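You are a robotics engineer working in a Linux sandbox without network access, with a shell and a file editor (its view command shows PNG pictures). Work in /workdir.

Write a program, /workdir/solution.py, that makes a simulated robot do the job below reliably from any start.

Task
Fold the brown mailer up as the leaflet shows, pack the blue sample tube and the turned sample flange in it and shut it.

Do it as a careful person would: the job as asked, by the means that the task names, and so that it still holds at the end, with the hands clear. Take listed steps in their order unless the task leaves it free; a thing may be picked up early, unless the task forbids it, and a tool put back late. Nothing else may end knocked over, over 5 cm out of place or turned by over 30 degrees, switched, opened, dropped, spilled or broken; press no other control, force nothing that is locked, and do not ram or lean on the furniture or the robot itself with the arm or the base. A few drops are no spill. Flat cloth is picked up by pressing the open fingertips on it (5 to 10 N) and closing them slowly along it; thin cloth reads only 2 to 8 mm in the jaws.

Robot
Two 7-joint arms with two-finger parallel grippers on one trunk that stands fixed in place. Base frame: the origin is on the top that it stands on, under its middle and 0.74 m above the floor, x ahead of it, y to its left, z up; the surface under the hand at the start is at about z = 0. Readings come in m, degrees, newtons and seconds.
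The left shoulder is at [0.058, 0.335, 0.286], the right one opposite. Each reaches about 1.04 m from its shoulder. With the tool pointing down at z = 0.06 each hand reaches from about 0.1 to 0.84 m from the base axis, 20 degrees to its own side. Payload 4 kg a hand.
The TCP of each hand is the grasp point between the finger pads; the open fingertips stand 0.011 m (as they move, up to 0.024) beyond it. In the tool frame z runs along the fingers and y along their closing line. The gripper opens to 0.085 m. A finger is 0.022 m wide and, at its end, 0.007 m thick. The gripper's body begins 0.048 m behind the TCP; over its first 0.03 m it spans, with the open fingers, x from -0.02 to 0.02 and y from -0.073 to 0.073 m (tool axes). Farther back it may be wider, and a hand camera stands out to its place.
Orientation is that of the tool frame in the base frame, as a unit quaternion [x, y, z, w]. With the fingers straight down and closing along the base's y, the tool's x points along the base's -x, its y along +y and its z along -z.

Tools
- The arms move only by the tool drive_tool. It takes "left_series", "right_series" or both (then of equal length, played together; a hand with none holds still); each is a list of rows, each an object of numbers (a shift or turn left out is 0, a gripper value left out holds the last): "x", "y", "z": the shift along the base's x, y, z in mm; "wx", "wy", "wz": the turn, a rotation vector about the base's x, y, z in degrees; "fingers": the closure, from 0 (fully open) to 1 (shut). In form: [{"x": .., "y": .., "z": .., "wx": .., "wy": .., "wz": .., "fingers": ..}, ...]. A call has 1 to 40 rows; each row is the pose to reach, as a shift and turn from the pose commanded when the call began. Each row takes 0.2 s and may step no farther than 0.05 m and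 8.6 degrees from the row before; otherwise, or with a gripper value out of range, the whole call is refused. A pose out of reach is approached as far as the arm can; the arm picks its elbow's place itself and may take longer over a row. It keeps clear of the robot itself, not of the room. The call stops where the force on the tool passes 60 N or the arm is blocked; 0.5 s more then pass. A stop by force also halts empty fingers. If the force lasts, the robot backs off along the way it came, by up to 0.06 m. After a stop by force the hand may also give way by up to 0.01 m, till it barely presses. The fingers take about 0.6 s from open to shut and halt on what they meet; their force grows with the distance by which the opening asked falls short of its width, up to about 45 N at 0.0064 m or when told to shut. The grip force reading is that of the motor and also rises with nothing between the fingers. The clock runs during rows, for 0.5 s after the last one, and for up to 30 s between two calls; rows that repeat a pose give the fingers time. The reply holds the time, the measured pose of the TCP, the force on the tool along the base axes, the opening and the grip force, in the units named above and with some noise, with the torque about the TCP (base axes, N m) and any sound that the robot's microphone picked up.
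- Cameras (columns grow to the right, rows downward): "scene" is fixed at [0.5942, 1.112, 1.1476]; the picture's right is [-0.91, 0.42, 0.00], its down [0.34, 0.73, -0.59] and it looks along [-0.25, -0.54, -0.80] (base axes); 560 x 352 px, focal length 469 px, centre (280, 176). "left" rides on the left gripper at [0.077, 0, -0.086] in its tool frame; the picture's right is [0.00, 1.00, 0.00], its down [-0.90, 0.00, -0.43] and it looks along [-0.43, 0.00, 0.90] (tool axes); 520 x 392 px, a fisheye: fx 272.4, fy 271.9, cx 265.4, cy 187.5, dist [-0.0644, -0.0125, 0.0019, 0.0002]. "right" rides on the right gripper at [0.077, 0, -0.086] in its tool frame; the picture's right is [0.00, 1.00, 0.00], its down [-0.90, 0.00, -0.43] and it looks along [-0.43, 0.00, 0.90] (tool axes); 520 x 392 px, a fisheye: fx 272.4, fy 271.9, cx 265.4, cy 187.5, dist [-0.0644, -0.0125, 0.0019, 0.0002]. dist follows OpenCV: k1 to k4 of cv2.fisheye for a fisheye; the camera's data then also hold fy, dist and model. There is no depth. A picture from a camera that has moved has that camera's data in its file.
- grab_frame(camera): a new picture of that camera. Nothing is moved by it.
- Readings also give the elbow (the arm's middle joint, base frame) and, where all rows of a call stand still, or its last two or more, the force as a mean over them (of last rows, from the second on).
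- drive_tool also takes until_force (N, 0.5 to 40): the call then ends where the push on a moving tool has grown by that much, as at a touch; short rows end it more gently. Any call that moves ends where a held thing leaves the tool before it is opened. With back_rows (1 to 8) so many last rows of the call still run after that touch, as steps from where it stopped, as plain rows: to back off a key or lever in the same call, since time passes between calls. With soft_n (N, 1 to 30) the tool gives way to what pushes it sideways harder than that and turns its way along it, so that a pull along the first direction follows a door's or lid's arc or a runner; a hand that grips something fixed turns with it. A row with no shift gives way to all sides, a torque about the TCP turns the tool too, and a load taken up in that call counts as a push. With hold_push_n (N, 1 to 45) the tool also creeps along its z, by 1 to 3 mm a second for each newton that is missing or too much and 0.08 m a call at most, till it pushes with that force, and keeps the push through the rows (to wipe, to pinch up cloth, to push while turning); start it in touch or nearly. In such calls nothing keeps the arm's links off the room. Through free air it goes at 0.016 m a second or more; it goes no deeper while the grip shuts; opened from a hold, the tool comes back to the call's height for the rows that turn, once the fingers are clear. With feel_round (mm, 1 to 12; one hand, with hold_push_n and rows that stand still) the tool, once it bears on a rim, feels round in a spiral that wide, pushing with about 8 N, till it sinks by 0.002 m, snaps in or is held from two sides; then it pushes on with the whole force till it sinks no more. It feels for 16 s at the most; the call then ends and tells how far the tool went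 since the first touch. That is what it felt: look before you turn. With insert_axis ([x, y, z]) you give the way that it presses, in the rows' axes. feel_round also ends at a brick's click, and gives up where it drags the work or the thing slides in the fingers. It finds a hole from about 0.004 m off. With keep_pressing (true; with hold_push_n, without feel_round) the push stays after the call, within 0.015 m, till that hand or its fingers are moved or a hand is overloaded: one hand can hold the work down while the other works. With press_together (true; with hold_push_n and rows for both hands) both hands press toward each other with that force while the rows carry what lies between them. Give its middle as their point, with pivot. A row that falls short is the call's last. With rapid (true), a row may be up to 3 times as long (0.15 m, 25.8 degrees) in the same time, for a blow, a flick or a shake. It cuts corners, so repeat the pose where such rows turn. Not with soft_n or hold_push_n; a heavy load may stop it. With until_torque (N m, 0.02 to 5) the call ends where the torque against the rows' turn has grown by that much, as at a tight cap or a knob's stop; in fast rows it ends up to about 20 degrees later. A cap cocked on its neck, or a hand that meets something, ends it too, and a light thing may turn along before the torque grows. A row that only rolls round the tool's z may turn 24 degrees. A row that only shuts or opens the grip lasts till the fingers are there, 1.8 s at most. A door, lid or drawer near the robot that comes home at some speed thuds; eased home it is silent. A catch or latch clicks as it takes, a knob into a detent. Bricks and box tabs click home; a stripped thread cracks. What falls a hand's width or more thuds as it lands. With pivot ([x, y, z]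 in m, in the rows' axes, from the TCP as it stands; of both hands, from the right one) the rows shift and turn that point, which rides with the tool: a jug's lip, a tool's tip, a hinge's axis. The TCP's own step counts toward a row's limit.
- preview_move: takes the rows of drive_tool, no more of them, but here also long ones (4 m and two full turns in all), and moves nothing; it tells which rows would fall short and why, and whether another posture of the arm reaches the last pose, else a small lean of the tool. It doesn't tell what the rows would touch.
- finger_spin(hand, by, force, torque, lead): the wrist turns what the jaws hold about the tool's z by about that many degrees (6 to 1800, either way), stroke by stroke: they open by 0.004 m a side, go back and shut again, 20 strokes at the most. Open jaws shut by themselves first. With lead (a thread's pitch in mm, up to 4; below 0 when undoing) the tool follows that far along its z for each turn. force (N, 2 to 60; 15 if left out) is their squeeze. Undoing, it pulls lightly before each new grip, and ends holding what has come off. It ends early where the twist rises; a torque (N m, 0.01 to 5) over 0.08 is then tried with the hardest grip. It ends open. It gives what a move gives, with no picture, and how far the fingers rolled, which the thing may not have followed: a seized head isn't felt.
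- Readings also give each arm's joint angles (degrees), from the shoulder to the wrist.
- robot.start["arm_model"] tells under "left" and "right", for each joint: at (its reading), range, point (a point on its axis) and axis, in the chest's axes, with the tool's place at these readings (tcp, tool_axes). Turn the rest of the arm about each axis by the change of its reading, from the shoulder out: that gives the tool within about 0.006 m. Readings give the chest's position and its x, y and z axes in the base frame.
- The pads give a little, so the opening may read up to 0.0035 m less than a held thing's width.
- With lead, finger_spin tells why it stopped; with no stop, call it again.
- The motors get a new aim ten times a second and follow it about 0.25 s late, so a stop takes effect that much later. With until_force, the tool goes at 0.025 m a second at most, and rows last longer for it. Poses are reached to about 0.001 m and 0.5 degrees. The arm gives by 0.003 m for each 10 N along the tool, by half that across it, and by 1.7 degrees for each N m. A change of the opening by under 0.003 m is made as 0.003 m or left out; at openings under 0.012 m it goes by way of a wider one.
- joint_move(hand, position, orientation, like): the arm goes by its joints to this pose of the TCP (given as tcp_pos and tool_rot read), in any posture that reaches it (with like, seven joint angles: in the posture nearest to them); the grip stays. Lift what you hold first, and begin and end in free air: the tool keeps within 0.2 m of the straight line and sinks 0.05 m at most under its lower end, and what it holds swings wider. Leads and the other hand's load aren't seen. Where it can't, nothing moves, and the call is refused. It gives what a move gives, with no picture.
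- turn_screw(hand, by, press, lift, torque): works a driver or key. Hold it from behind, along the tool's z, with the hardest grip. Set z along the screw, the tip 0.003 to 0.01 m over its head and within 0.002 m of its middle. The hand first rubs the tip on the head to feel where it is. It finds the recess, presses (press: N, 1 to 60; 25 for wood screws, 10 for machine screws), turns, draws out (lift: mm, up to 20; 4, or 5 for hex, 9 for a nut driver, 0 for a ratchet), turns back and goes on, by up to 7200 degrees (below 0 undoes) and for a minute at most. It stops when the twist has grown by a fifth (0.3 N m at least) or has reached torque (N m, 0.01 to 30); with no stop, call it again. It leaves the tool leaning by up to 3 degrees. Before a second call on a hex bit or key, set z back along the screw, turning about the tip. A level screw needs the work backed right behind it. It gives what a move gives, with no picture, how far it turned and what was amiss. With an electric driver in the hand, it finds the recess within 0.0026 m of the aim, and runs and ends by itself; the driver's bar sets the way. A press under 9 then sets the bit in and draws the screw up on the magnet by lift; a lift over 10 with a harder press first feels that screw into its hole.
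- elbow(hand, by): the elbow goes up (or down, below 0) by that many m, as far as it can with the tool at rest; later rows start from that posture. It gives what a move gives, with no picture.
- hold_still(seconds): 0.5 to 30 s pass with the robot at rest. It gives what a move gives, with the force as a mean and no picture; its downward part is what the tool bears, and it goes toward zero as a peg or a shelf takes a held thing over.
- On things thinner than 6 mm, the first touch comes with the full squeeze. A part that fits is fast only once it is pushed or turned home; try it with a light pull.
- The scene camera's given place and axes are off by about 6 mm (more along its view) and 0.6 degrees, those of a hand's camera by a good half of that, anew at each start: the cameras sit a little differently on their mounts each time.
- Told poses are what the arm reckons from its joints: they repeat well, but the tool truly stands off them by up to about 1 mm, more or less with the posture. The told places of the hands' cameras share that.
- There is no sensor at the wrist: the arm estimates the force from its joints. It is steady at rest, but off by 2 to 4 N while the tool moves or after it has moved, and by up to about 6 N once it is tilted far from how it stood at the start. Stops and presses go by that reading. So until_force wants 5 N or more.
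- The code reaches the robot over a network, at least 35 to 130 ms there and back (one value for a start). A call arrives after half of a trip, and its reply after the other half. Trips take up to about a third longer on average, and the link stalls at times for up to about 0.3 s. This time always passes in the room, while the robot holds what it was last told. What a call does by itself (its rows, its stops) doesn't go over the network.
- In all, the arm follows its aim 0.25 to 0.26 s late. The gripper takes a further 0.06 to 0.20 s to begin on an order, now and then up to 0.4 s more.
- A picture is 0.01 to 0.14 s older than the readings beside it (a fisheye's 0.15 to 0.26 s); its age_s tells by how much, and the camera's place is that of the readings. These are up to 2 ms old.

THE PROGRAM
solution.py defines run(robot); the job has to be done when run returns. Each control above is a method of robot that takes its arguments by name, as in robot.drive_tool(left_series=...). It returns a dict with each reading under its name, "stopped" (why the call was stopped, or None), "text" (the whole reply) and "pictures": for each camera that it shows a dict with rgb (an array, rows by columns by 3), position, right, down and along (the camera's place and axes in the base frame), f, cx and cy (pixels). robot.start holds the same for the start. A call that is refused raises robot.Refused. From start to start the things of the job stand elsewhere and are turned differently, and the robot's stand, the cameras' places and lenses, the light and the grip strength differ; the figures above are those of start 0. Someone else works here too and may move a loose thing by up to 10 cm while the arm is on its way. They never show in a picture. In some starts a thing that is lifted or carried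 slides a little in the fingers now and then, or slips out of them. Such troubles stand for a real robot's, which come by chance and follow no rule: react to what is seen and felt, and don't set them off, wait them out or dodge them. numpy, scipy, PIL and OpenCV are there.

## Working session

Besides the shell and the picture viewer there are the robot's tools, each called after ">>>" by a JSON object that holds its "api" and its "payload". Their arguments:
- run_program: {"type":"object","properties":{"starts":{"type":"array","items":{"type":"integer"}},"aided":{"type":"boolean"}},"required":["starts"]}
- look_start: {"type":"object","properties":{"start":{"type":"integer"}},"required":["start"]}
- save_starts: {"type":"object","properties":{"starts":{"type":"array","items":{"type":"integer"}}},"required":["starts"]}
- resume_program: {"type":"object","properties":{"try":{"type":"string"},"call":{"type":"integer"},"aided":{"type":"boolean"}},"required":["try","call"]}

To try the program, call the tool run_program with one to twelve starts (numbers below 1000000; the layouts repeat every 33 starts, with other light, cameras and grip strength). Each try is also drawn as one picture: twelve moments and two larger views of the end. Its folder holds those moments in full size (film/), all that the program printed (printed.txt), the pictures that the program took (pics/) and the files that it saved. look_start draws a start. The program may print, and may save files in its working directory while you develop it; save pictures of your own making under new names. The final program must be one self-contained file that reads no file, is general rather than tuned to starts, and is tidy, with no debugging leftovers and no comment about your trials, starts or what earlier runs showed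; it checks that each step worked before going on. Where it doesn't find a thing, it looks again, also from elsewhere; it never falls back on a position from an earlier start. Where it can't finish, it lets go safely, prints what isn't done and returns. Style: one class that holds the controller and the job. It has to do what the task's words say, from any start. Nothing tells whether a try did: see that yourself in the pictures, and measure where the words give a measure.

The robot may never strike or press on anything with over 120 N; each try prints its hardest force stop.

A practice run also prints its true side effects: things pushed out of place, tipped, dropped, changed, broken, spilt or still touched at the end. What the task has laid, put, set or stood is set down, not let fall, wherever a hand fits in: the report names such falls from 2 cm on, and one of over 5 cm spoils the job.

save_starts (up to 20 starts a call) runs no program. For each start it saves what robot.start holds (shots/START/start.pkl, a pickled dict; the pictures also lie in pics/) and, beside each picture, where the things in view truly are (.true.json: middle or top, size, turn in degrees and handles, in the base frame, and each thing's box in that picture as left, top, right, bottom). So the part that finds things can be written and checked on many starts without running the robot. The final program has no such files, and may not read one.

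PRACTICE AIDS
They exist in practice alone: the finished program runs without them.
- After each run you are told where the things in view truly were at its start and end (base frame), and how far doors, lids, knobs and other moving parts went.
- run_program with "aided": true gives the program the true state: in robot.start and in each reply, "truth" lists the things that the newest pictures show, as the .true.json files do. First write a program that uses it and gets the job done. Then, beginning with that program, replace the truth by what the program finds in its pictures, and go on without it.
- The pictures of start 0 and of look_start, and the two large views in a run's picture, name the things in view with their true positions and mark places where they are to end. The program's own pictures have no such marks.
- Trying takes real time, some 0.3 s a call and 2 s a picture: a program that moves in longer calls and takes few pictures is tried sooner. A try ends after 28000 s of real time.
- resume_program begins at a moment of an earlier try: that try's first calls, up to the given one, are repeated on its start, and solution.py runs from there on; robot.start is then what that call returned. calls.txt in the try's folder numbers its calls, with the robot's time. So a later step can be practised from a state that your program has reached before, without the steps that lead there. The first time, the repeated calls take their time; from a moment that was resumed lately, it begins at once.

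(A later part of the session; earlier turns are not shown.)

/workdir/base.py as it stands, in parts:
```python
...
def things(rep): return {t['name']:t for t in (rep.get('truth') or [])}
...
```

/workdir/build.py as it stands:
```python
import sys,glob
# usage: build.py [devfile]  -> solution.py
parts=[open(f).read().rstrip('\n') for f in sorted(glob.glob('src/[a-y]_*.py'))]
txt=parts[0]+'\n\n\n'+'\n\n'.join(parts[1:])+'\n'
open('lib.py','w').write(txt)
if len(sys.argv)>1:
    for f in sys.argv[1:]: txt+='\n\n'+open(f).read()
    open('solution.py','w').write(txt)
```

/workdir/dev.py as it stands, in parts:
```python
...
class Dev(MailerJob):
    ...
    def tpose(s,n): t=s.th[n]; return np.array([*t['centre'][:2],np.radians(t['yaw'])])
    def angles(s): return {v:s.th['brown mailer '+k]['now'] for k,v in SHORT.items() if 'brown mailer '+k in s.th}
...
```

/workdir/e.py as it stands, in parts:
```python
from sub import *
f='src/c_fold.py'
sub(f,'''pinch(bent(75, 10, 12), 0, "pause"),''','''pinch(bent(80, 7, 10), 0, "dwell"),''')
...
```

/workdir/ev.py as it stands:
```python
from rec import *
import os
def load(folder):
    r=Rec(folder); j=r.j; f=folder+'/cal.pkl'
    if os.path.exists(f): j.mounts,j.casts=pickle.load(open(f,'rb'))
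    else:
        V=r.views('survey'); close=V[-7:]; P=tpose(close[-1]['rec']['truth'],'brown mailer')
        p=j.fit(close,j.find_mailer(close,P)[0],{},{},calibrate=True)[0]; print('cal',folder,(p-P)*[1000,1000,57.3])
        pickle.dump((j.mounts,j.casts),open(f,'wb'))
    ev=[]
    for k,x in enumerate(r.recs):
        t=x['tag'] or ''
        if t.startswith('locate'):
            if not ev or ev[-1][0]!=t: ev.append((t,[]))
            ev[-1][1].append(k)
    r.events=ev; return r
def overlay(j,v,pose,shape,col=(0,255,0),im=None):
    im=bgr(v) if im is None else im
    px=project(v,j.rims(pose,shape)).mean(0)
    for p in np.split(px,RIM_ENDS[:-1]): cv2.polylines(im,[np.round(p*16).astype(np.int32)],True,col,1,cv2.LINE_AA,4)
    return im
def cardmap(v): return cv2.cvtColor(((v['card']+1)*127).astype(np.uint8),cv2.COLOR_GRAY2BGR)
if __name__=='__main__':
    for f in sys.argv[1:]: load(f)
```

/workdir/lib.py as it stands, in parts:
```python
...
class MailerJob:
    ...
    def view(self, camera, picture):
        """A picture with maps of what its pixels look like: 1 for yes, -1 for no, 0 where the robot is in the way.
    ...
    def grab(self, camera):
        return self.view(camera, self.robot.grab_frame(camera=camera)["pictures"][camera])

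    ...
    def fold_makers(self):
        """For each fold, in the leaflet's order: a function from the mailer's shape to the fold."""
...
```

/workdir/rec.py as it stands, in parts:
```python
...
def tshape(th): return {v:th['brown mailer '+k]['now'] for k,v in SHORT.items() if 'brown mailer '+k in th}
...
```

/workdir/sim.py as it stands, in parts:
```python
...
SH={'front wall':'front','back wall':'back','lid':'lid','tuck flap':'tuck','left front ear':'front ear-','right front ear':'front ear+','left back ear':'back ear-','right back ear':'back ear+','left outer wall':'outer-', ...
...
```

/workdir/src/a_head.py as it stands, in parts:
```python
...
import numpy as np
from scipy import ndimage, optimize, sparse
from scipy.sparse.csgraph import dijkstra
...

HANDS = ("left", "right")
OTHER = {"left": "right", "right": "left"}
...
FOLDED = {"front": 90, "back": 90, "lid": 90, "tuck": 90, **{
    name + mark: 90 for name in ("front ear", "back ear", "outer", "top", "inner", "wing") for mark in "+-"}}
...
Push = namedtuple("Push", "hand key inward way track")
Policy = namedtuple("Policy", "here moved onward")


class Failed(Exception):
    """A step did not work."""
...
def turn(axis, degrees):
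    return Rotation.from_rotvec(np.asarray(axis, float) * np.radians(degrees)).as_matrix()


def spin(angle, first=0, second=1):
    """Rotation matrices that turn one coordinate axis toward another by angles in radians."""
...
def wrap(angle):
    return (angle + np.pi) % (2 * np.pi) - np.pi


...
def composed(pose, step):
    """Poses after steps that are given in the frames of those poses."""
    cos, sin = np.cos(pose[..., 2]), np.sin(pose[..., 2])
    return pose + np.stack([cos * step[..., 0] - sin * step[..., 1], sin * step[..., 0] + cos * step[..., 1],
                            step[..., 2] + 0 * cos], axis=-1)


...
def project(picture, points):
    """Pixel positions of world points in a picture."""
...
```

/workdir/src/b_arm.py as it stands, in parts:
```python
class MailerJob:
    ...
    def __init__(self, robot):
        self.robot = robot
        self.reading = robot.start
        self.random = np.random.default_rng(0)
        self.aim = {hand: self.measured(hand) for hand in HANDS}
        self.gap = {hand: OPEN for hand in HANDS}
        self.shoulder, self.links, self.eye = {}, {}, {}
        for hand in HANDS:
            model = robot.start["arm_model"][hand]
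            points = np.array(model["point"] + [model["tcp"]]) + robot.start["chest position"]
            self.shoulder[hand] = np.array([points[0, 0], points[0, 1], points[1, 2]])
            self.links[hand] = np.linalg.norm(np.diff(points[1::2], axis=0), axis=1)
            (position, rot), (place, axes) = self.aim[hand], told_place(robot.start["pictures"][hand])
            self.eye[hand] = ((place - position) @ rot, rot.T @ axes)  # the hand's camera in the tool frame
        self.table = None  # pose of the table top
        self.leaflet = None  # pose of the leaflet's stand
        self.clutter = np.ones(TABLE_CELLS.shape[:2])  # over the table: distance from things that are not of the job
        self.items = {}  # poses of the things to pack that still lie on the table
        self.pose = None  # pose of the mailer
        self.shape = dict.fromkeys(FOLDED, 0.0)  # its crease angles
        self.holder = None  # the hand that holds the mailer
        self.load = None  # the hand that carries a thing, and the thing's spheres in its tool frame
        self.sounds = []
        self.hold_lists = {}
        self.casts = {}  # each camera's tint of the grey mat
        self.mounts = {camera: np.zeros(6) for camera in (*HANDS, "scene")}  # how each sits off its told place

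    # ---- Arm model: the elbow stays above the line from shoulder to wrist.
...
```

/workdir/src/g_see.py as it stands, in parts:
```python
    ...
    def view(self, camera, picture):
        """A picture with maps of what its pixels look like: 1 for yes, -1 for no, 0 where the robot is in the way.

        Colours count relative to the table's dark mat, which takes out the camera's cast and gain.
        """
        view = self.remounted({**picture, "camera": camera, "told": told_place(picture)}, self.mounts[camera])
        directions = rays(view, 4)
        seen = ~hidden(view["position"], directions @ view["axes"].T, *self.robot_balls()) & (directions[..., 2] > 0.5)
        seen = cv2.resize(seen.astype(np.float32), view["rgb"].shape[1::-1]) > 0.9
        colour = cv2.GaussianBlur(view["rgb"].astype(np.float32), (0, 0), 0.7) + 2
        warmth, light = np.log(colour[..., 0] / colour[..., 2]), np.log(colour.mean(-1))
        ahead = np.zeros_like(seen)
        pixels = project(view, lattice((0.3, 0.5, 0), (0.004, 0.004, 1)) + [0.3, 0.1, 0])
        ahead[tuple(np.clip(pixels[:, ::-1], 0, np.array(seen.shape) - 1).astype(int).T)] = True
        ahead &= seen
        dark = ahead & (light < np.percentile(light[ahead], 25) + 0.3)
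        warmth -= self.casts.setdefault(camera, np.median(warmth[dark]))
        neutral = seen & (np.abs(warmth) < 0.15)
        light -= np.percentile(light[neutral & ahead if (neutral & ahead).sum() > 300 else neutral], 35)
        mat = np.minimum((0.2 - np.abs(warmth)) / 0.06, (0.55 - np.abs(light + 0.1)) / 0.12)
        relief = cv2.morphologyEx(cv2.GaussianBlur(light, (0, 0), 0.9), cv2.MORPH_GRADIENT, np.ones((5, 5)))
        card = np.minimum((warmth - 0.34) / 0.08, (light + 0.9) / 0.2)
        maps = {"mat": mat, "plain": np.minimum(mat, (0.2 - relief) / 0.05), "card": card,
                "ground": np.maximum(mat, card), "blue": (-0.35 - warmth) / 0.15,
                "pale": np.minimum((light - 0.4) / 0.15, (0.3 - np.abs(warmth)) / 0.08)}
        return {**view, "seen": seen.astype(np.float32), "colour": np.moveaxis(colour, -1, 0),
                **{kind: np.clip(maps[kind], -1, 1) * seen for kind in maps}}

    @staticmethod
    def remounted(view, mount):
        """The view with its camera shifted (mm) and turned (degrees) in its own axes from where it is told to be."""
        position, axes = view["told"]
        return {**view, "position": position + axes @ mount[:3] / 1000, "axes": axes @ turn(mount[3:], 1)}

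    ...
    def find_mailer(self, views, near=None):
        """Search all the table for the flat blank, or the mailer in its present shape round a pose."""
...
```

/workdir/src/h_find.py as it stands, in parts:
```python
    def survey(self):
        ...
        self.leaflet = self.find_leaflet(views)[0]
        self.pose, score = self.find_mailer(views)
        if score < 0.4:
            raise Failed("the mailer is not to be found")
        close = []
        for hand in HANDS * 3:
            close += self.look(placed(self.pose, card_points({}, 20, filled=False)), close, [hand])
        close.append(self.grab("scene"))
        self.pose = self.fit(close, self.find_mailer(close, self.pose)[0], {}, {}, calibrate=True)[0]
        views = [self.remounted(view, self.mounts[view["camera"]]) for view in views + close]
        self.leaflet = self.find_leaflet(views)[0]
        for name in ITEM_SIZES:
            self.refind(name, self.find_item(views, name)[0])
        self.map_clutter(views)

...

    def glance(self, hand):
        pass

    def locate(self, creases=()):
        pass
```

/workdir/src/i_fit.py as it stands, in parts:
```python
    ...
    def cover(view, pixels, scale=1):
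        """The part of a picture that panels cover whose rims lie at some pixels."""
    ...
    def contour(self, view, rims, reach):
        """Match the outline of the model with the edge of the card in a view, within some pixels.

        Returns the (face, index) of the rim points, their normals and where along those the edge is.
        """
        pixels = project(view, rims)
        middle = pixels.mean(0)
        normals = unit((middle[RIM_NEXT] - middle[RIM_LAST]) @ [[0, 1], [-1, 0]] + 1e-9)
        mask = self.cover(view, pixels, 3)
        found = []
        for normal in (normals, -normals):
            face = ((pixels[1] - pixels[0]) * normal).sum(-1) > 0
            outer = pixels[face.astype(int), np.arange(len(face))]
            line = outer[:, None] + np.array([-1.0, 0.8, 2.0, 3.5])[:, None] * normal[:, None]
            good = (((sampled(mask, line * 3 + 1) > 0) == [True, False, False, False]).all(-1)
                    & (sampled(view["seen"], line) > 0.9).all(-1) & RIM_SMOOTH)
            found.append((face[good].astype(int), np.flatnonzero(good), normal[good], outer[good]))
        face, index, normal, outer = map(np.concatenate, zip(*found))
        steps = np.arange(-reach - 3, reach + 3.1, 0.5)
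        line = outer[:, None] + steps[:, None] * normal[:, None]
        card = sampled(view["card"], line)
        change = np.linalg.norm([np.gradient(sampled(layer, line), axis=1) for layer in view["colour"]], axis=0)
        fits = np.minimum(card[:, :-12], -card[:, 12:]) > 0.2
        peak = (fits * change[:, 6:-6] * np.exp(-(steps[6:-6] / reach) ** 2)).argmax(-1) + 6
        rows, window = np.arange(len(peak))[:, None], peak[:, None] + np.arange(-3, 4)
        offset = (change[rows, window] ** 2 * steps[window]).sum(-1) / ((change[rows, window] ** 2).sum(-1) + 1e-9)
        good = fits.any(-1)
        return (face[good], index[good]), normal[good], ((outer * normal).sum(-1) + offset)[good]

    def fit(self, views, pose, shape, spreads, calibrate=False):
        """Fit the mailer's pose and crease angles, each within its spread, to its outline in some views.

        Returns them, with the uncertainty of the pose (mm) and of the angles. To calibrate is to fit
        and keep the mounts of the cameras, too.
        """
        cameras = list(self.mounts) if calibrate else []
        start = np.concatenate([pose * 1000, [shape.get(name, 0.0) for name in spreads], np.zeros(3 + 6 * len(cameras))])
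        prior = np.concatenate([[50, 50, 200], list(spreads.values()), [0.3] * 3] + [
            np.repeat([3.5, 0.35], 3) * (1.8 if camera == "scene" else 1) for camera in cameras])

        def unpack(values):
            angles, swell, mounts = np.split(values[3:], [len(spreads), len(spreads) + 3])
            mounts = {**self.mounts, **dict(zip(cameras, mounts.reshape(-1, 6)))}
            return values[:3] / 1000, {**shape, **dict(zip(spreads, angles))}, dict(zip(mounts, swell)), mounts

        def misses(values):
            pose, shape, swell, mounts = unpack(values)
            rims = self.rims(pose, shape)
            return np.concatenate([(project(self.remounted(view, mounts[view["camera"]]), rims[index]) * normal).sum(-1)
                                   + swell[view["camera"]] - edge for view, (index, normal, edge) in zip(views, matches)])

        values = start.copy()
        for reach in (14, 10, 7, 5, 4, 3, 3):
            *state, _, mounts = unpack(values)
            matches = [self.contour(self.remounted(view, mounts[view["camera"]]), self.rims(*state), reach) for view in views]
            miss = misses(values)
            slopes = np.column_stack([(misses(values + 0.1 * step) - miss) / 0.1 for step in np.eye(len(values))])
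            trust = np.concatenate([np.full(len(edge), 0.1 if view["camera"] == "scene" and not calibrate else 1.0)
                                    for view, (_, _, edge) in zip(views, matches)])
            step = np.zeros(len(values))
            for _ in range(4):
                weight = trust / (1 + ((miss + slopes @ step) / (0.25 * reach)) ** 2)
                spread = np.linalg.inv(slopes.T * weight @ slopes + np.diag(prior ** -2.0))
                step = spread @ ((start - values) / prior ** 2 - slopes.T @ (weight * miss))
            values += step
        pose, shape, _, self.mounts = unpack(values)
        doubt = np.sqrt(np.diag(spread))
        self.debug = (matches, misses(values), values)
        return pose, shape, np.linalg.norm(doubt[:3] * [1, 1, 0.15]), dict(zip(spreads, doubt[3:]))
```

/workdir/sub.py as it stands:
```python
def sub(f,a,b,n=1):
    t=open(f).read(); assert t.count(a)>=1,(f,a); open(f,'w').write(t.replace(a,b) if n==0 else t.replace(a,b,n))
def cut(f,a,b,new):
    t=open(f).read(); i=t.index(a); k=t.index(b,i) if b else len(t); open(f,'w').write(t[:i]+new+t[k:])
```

```bash
cd /workdir; export OMP_NUM_THREADS=1; python - <<'E'
from sub import *
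sub('src/i_fit.py','''        Returns the (face, index) of the rim points, their normals and where along those the edge is.
''','''        Returns the (face, index) of the rim points, their normals, where along those the edge is, and
        how many points were tried.
''')
sub('src/i_fit.py','''((outer * normal).sum(-1) + offset)[good]
''','''((outer * normal).sum(-1) + offset)[good], len(good)

    def likeness(self, views, pose, shape):
        """How many pixels of card the model covers in some views, less those of other things."""
        rims = self.rims(pose, shape)
        return sum(float((view["card"] * self.cover(view, project(view, rims))).sum()) for view in views)

    def align(self, views, pose, shape, creases=()):
        """Shift the model and bend some creases, in ever smaller steps, as long as it covers the card better."""
        best = self.likeness(views, pose, shape)
        for size in (12, 6, 3):
            for _ in range(8):
                before = best
                for step in (size, -size):
                    for shift, bent in [(axis, None) for axis in np.diag([0.001, 0.001, 0.005])] + [(np.zeros(3), name) for name in creases]:
                        trial = composed(pose, step * shift), {**shape, **({bent: shape[bent] + 2 * step} if bent else {})}
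                        score = self.likeness(views, *trial)
                        if score > best + 12 * size:
                            best, (pose, shape) = score, trial
                if best == before:
                    break
        return pose, shape, best
''')
sub('src/i_fit.py','''        Returns them, with the uncertainty of the pose (mm) and of the angles. To calibrate is to fit
        and keep the mounts of the cameras, too.''','''        Returns them, the share of the outline that agrees and the uncertainty of the pose (mm) and of
        the angles. To calibrate is to fit and keep the mounts of the cameras, too.''')
sub('src/i_fit.py','for view, (index, normal, edge) in zip','for view, (index, normal, edge, _) in zip')
sub('src/i_fit.py','for view, (_, _, edge) in zip','for view, (_, _, edge, _) in zip')
sub('src/i_fit.py','''        self.debug = (matches, misses(values), values)
        return pose, shape, np.linalg.norm(doubt[:3] * [1, 1, 0.15]), dict(zip(spreads, doubt[3:]))''','''        share = (np.abs(misses(values)) < 1.5).sum() / (1 + sum(match[3] for match in matches))
        return Fit(pose, shape, share, np.linalg.norm(doubt[:3] * [1, 1, 0.15]), dict(zip(spreads, doubt[3:])))''')
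sub('src/a_head.py','''Policy = namedtuple("Policy", "here moved onward")
''','''Policy = namedtuple("Policy", "here moved onward")
Fit = namedtuple("Fit", "pose shape share doubt doubts")
''')
cut('src/h_find.py','''    def glance(self, hand):''',None,'''    def glance(self, hand):
        """Make sure, with a hand's camera, that the mailer has not been moved."""
        views = [self.grab(hand)]
        pose, _, score = self.align(views, self.pose, self.shape)
        if (np.linalg.norm((pose - self.pose) * [1, 1, 0.15]) > 0.012
                and score - self.likeness(views, self.pose, self.shape) > 3000):
            raise Failed("the mailer is not where it was")

    def measure(self, views, pose, shapes):
        """Fit the mailer near a pose to some views. It may have any of some shapes, most likely the first."""
        worked = [name for name in FOLDED if len({shape[name] for shape in shapes}) > 1]
        pose = self.align(views, pose, shapes[0])[0] if not worked else pose
        shape = max(shapes, key=lambda shape: self.likeness(views, pose, shape) + 150 * (shape is shapes[0]))
        pose, shape, _ = self.align(views, pose, shape, worked)
        return self.fit(views, pose, shape, {name: 15 if name in worked else 3 for name in FOLDED})

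    def locate(self, creases=()):
        pass
''') if 0 else None
s=open('src/h_find.py').read(); s=s[:s.index('    def glance(self, hand):')]+'''    def glance(self, hand):
        """Make sure, with a hand's camera, that the mailer has not been moved."""
        views = [self.grab(hand)]
        pose, _, score = self.align(views, self.pose, self.shape)
        if (np.linalg.norm((pose - self.pose) * [1, 1, 0.15]) > 0.012
                and score - self.likeness(views, self.pose, self.shape) > 3000):
            raise Failed("the mailer is not where it was")

    def measure(self, views, pose, shapes):
        """Fit the mailer near a pose to some views. It may have any of some shapes, most likely the first."""
        worked = [name for name in FOLDED if len({shape[name] for shape in shapes}) > 1]
        shape = max(shapes, key=lambda shape: self.likeness(views, pose, shape) + 150 * (shape is shapes[0]))
        pose, shape, _ = self.align(views, pose, shape, worked)
        return self.fit(views, pose, shape, {name: 15 if name in worked else 3 for name in FOLDED})

    def locate(self, creases=()):
        pass
'''; open('src/h_find.py','w').write(s)
E
python build.py; cat > t20.py <<'E'
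from ev import *
from dev_names import *
def chain(s,verbose=True):
    r=load(f'runs/058_start{s}'); j=r.j; M=j.fold_makers(); est=dict.fromkeys(FOLDED,0.); rows=[]
    key={'front':0,'back':2,'front ear+':3,'front ear-':4,'back ear+':5,'back ear-':6,'outer-,top-':7,'outer-,top-,inner-':8,'outer+,top+':9,'outer+,top+,inner+':10,'wing+':11,'wing-':12,'lid,tuck':14}
    for t,ks in r.events:
        V=[r.view(k) for k in ks]; rec=V[-1]['rec']; th=rec['truth']; cre=t.split(' ',2)[2]
        shapes=[est]
        if cre:
            n=key.get(cre, 13 if est['back']>40 else 1); f=M[n](est); shapes=[f.shapes[-1],*f.shapes[:-1]]
            if n in(7,9): m='+' if n==9 else '-'; shapes[0]={**shapes[0],'outer'+m:50,'top'+m:40}
        t0=time.process_time(); F=j.measure(V,rec['pose'],shapes); dt=time.process_time()-t0; est=F.shape
        P=tpose(th,'brown mailer'); T=tshape(th); e=np.r_[(F.pose-P)[:2]@spin(P[2])[:2,:2]*1000,np.degrees(wrap(F.pose[2]-P[2]))]
        bad=' '.join(f"{ABBR(k)}={est[k]:.0f}/{T[k]:.0f}~{F.doubts[k]:.0f}" for k in T if abs(est[k]-T[k])>(3 if k in('front','back','lid') else 8))
        print(f"{s} {ks[0]:3d} {cre[:14]:14s} e{e[0]:5.1f}{e[1]:5.1f}{e[2]:5.1f} sh{F.share:.2f} d{F.doubt:.1f} {dt:.0f}s {bad}",flush=True)
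for s in sys.argv[1:]: chain(s)
E
cat > dev_names.py <<'E'
ABBR=lambda k:''.join(w[0] for w in k.rstrip('+-').split())+(k[-1] if k[-1] in '+-' else '') if k not in('tuck','lid') else k
E
(python t20.py 0 > /tmp/a.txt &  python t20.py 17 > /tmp/b.txt; wait; cat /tmp/a.txt /tmp/b.txt)
```

```text
0  17                e  0.6  0.3  0.5 sh0.96 d0.3 0s 
0  21                e  1.9 -0.9  0.2 sh0.91 d0.4 0s 
0  25                e -0.1 -0.0  0.1 sh0.99 d0.3 0s 
0  29                e  3.7  0.3  0.0 sh0.92 d0.4 0s 
0  33 front          e  0.2  0.8 -0.4 sh0.97 d0.3 1s 
0  38 tuck           e  1.1 -0.2 -0.3 sh0.99 d0.2 0s 
0  43                e  0.7  1.4  0.1 sh0.97 d0.3 0s 
0  47 back           e -0.6  2.8  0.2 sh0.77 d0.3 1s b=88/82~0 lid=-30/-26~1 tuck=-14/-1~1
0  52 front ear+     e -0.1  0.7 -0.2 sh0.97 d0.2 1s 
0  57 front ear-     e  1.7  1.5 -0.2 sh0.94 d0.3 0s 
0  62 back ear+      e -0.2  0.8  0.0 sh0.97 d0.2 0s 
0  68                e  0.8 -0.2  0.2 sh0.93 d0.4 0s 
0  72 back ear-      e  1.0  0.5  0.1 sh0.88 d0.3 0s lid=-33/-29~0
0  77 outer-,top-    e  0.5  0.5 -0.2 sh0.92 d0.2 0s 
17  16                e  1.8 -0.4  0.5 sh0.95 d0.5 0s b=4/0~1 lid=-4/-0~1
17  20                e  0.9 -0.3  0.8 sh1.00 d0.4 0s b=4/-0~1 lid=-5/0~1
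17  24                e  0.2 -1.1  0.4 sh0.98 d0.4 0s f=4/0~1 b=3/-0~1 lid=-3/-0~1
17  28                e  1.2  0.4  0.1 sh0.99 d0.3 0s f=4/0~1 b=3/-0~1 lid=-4/0~1
17  32 front          e -0.5  1.5  0.6 sh0.94 d0.3 1s b=3/0~1 lid=-4/-0~1
17  39                e  0.7  1.1  0.6 sh1.00 d0.3 0s 
17  43 tuck           e  2.3  1.6  1.0 sh0.92 d0.3 0s f=83/87~1
17  49                e  0.2  0.1  0.3 sh0.97 d0.3 0s 
17  53 back           e  1.2 -1.5  0.8 sh0.86 d0.3 0s b=79/83~0 lid=-21/-27~1
17  58                e  0.7  0.8  0.1 sh0.87 d0.3 0s 
17  62 front ear+     e  0.4  0.4  0.5 sh0.90 d0.2 0s 
17  67 front ear-     e  2.8  0.6  0.5 sh0.95 d0.3 0s 
17  72                e -1.7 -0.2  0.3 sh0.98 d0.4 0s 
17  76 back ear+      e -0.4 -0.4  0.2 sh0.96 d0.2 0s 
17  81 back ear-      e  0.8  1.9  0.3 sh0.96 d0.3 1s 
17  86 outer-,top-    e  0.7  1.9  1.0 sh0.94 d0.3 1s Traceback (most recent call last):
  File "/workdir/t20.py", line 16, in <module>
    for s in sys.argv[1:]: chain(s)
                           ~~~~~^^^
  File "/workdir/t20.py", line 10, in chain
    n=key.get(cre, 13 if est['back']>40 else 1); f=M[n](est); shapes=[f.shapes[-1],*f.shapes[:-1]]
                                                   ~~~~^^^^^
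  File "/workdir/lib.py", line 836, in lock_fold
    for x, z, lean, pace, then in (
                                  ~
    ...<2 lines>...
            (84, 70, 0, 3, None), (82, 62, 0, 3, None), (84, 58, 0, 3, "dwell"), (88, 74, 0, 4, None),
            ~~~~~~~~~~~~~~~~~~~~~~~~~~~~~~~~~~~~~~~~~~~~~~~~~~~~~~~~~~~~~~~~~~~~~~~~~~~~~~~~~~~~~~~~~~
            (120, 92, 10, 10, None), (175, 100, 20, 15, None)) * (shape["inner" + mark] < 45):
            ~~~~~~~~~~~~~~~~~~~~~~~~~~~~~~~~~~~~~~~~~~~~~~~~~~~^~~~~~~~~~~~~~~~~~~~~~~~~~~~~~
TypeError: can't multiply sequence by non-int of type 'numpy.bool'
Traceback (most recent call last):
  File "/workdir/t20.py", line 16, in <module>
    for s in sys.argv[1:]: chain(s)
                           ~~~~~^^^
  File "/workdir/t20.py", line 10, in chain
    n=key.get(cre, 13 if est['back']>40 else 1); f=M[n](est); shapes=[f.shapes[-1],*f.shapes[:-1]]
                                                   ~~~~^^^^^
  File "/workdir/lib.py", line 836, in lock_fold
    for x, z, lean, pace, then in (
                                  ~
TypeError: can't multiply sequence by non-int of type 'numpy.bool'
```

```bash
cd /workdir; export OMP_NUM_THREADS=1; python - <<'E'
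from sub import *
s=open('src/i_fit.py').read(); s=s[:s.index('    def fit(self')]+'''    def fit(self, views, pose, shape, spreads):
        """Fit the mailer's pose and crease angles, each within its spread, to its outline in some views.

        The mounts of the cameras are fitted along, and each view may be off by a pixel or so of its own.
        """
        start = np.concatenate([pose * 1000, [shape[name] for name in spreads], *self.mounts.values(), np.zeros(2 * len(views))])
        cuts = np.cumsum([3, len(spreads), len(self.mount_spread)])
        prior = linalg.block_diag(np.diag(np.r_[50, 50, 200, list(spreads.values())] ** -2.0),
                                  np.linalg.inv(self.mount_spread), np.eye(2 * len(views)) / SH ** 2)

        def unpack(values):
            place, angles, mounts, shifts = np.split(values, cuts)
            return (place / 1000, {**shape, **dict(zip(spreads, angles))},
                    dict(zip(self.mounts, mounts.reshape(3, -1))), shifts.reshape(-1, 2))

        def misses(values):
            *state, mounts, shifts = unpack(values)
            rims = self.rims(*state)
            return np.concatenate([
                ((project(self.remounted(view, mounts), rims[index]) + shift) * normal).sum(-1) + mounts[view["camera"]][6] - edge
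                for view, shift, (index, normal, edge, _) in zip(views, shifts, matches)])

        values = start.copy()
        for reach in (14, 10, 7, 5, 4, 3, 3):
            *state, mounts, _ = unpack(values)
            matches = [self.contour(self.remounted(view, mounts), self.rims(*state), reach) for view in views]
            miss = misses(values)
            slopes = np.column_stack([(misses(values + 0.1 * step) - miss) / 0.1 for step in np.eye(len(values))])
            step = np.zeros(len(values))
            for _ in range(4):
                weight = TR / (1 + ((miss + slopes @ step) / (0.25 * reach)) ** 2)
                spread = np.linalg.inv(slopes.T * weight @ slopes + prior)
                step = spread @ (prior @ (start - values) - slopes.T @ (weight * miss))
            values += step
        pose, shape, mounts, _ = unpack(values)
        share = (np.abs(misses(values)) < 1.5).sum() / (1 + sum(match[3] for match in matches))
        if share > 0.85:
            self.mounts, self.mount_spread = mounts, spread[cuts[1]:cuts[2], cuts[1]:cuts[2]]
        doubt = np.sqrt(np.diag(spread))
        return Fit(pose, shape, share, np.linalg.norm(doubt[:3] * [1, 1, 0.15]), dict(zip(spreads, doubt[3:])))
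'''; open('src/i_fit.py','w').write(s)
sub('src/a_head.py','from scipy import ndimage,','from scipy import linalg, ndimage,')
sub('src/a_head.py','HANDS = (','import os; SH=float(os.environ.get("SH",0.6)); TR=float(os.environ.get("TR",0.5))\nHANDS = (')
sub('src/b_arm.py','''        self.mounts = {camera: np.zeros(6) for camera in (*HANDS, "scene")}  # how each sits off its told place
''','''        # How each camera sits off its told place (mm, degrees) and how far it blurs edges outward (pixels).
        self.mounts = {camera: np.zeros(7) for camera in (*HANDS, "scene")}
        self.mount_spread = np.diag(np.outer([1, 1, 1.8], [3.5] * 3 + [0.35] * 4).ravel() ** 2)
''')
sub('src/g_see.py','''self.mounts[camera])
        directions''','''self.mounts)
        directions''')
sub('src/g_see.py','''    def remounted(view, mount):
        """The view with its camera shifted (mm) and turned (degrees) in its own axes from where it is told to be."""
        position, axes = view["told"]
        return {**view, "position": position + axes @ mount[:3] / 1000, "axes": axes @ turn(mount[3:], 1)}''','''    def remounted(view, mounts):
        """The view with its camera shifted and turned in its own axes from where it is told to be."""
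        (position, axes), mount = view["told"], mounts[view["camera"]]
        return {**view, "position": position + axes @ mount[:3] / 1000, "axes": axes @ turn(mount[3:6], 1)}''')
sub('src/h_find.py','''self.find_mailer(close, self.pose)[0], {}, {}, calibrate=True)[0]''','''self.find_mailer(close, self.pose)[0], self.shape, {}).pose''')
sub('src/h_find.py','self.remounted(view, self.mounts[view["camera"]])','self.remounted(view, self.mounts)')
sub('src/h_find.py','''{name: 15 if name in worked else 3 for name in FOLDED})''','''{name: 15 if name in worked else 3 for name in FOLDED
                                             if name in worked or shape[name]})''')
sub('src/c_fold.py','''* (shape["inner" + mark] < 45):''','''* int(shape["top" + mark] + shape["inner" + mark] < 65):''')
s=open('ev.py').read()
s=s[:s.index("    if os.path.exists(f)")]+'''    V=r.views('survey'); close=V[-7:]; P=tpose(close[-1]['rec']['truth'],'brown mailer')
    F=j.fit(close,j.find_mailer(close,P)[0],j.shape,{}); r.cal=(F.pose-P)*[1000,1000,57.3],F.share
'''+s[s.index("    ev=[]"):]; open('ev.py','w').write(s)
E
python build.py; cat > t20.py <<'E'
from ev import *
from dev_names import *
def chain(s,verbose=True):
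    r=load(f'runs/058_start{s}'); j=r.j; M=j.fold_makers(); est=dict.fromkeys(FOLDED,0.); rows=[]
    key={'front':0,'back':2,'front ear+':3,'front ear-':4,'back ear+':5,'back ear-':6,'outer-,top-':7,'outer-,top-,inner-':8,'outer+,top+':9,'outer+,top+,inner+':10,'wing+':11,'wing-':12,'lid,tuck':14}
    m0={k:v.copy() for k,v in j.mounts.items()}; E=[]
    for t,ks in r.events:
        V=[r.view(k) for k in ks]; rec=V[-1]['rec']; th=rec['truth']; cre=t.split(' ',2)[2]
        shapes=[est]
        if cre:
            n=key.get(cre, 13 if est['back']>40 else 1); f=M[n](est); shapes=[f.shapes[-1],*f.shapes[:-1]]
            if n in(7,9): m='+' if n==9 else '-'; shapes[0]={**shapes[0],'outer'+m:50,'top'+m:40}
        t0=time.process_time(); F=j.measure(V,rec['pose'],shapes); dt=time.process_time()-t0; est=F.shape
        P=tpose(th,'brown mailer'); T=tshape(th); e=np.r_[(F.pose-P)[:2]@spin(P[2])[:2,:2]*1000,np.degrees(wrap(F.pose[2]-P[2]))]; E.append(e)
        bad=' '.join(f"{ABBR(k)}={est[k]:.0f}/{T[k]:.0f}~{F.doubts.get(k,0):.0f}" for k in T if abs(est[k]-T[k])>(3.5 if k in('front','back','lid') else 9 if k[:3] not in('top','inn') else 25))
        if verbose and (bad or np.abs(e).max()>2 or F.share<0.85): print(f"{s} {ks[0]:3d} {cre[:14]:14s} e{e[0]:5.1f}{e[1]:5.1f}{e[2]:5.1f} sh{F.share:.2f} d{F.doubt:.1f} {dt:.0f}s {bad}",flush=True)
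    E=np.array(E); print(s,'rms',np.sqrt((E**2).mean(0)),'max',np.abs(E).max(0))
    if verbose>1: print(m0,j.mounts)
for s in sys.argv[2:]: chain(s,int(sys.argv[1]))
E
(python t20.py 2 0 > /tmp/a.txt &  python t20.py 2 17 > /tmp/b.txt; wait; cat /tmp/a.txt /tmp/b.txt)
```

```text
0  47 back           e -0.0  1.6 -0.0 sh0.87 d0.7 1s be-=0/-20~0 be+=0/-20~0
0  52 front ear+     e -0.0  0.6 -0.2 sh0.87 d0.7 0s be-=0/-20~0 be+=0/-20~0
0  57 front ear-     e  0.4  0.9 -0.3 sh0.87 d0.7 1s be-=0/-20~0 be+=0/-20~0
0  62 back ear+      e  0.0  1.1 -0.1 sh0.93 d0.7 0s be-=0/-20~0
0  68                e  0.3 -0.5  0.2 sh0.93 d0.7 0s be-=0/-16~0
0  96 outer+,top+,in e  0.9  0.7 -0.1 sh0.93 d0.6 1s f=93/89~0 i+=22/86~13
0 101 wing+          e  0.2  0.1 -0.4 sh0.92 d0.6 1s f=93/89~0 i+=22/86~3
0 106                e -1.0 -0.3 -0.3 sh0.97 d0.9 0s i+=22/86~3
0 110 wing-          e -0.0 -1.1  0.3 sh0.97 d0.7 1s i+=22/87~3
0 115                e  0.4  1.7  0.2 sh0.97 d0.9 1s i+=22/87~3
0 119 tuck           e  0.9  1.2  0.4 sh0.98 d0.8 1s i+=22/87~3
0 126                e  1.0  0.9  0.4 sh0.97 d0.8 1s i+=22/87~3
0 131                e  0.8 -0.5  0.1 sh0.96 d0.8 0s i+=22/87~3
0 136                e  0.8  0.0  0.2 sh0.96 d0.7 0s i+=22/87~3
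0 rms [0.718 0.747 0.288] max [1.958 1.68  0.617]
{'left': array([ 4.78 , -0.525, -2.863, -0.647,  0.269, -0.167, -0.007]), 'right': array([ 2.191, -1.281,  2.495, -0.486, -0.005,  0.305, -0.033]), 'scene': array([ 2.905,  2.533, -1.908, -0.041,  0.507,  0.068, -0.005])} {'left': array([ 4.782,  0.926, -2.839, -0.472,  0.171, -0.113, -0.061]), 'right': array([ 1.608, -0.93 ,  2.779, -0.538, -0.011,  0.298,  0.003]), 'scene': array([ 3.099,  0.538, -6.429, -0.133,  0.518,  0.121,  0.129])}
17  43 tuck           e  2.1  0.8  0.3 sh0.98 d0.8 0s 
17  53 back           e -0.6 -0.6  0.4 sh0.82 d0.7 1s be-=0/-21~0 be+=0/-21~0
17  58                e  0.0 -0.7 -0.1 sh0.87 d0.7 0s be-=0/-21~0 be+=0/-21~0
17  62 front ear+     e  0.9  0.6 -0.0 sh0.85 d0.6 1s be-=0/-21~0 be+=0/-21~0
17  67 front ear-     e  1.5  0.1 -0.4 sh0.89 d0.7 1s be-=0/-21~0 be+=0/-21~0
17  72                e -1.0  0.8 -0.4 sh0.95 d0.8 0s be-=0/-20~0 be+=0/-20~0
17  76 back ear+      e  0.4 -0.4 -0.4 sh0.95 d0.6 1s be-=0/-20~0
17 139                e  0.1  0.8 -0.3 sh0.98 d0.9 0s f=93/89~1
17 143 lid,tuck       e  0.5  0.9 -0.2 sh0.97 d0.7 1s f=93/89~1
17 148 lid,tuck       e  0.5  0.5 -0.2 sh0.97 d0.7 1s f=93/89~1
17 153 lid,tuck       e  0.5  0.5 -0.2 sh0.97 d0.7 1s f=93/89~1
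17 rms [0.781 0.751 0.258] max [2.126 1.719 0.442]
{'left': array([-0.752,  1.381,  5.118, -0.49 , -0.066, -0.192, -0.004]), 'right': array([-1.58 , -2.122, -0.762,  0.127,  0.058, -0.2  ,  0.109]), 'scene': array([ 0.808,  2.492, -0.684, -0.496,  0.068, -0.329,  0.06 ])} {'left': array([-0.096,  1.601,  5.34 , -0.292, -0.182, -0.045,  0.039]), 'right': array([-1.103, -1.743, -1.039,  0.212, -0.056, -0.093,  0.086]), 'scene': array([-2.287,  6.693, -2.688, -0.311,  0.221, -0.195,  0.115])}
```

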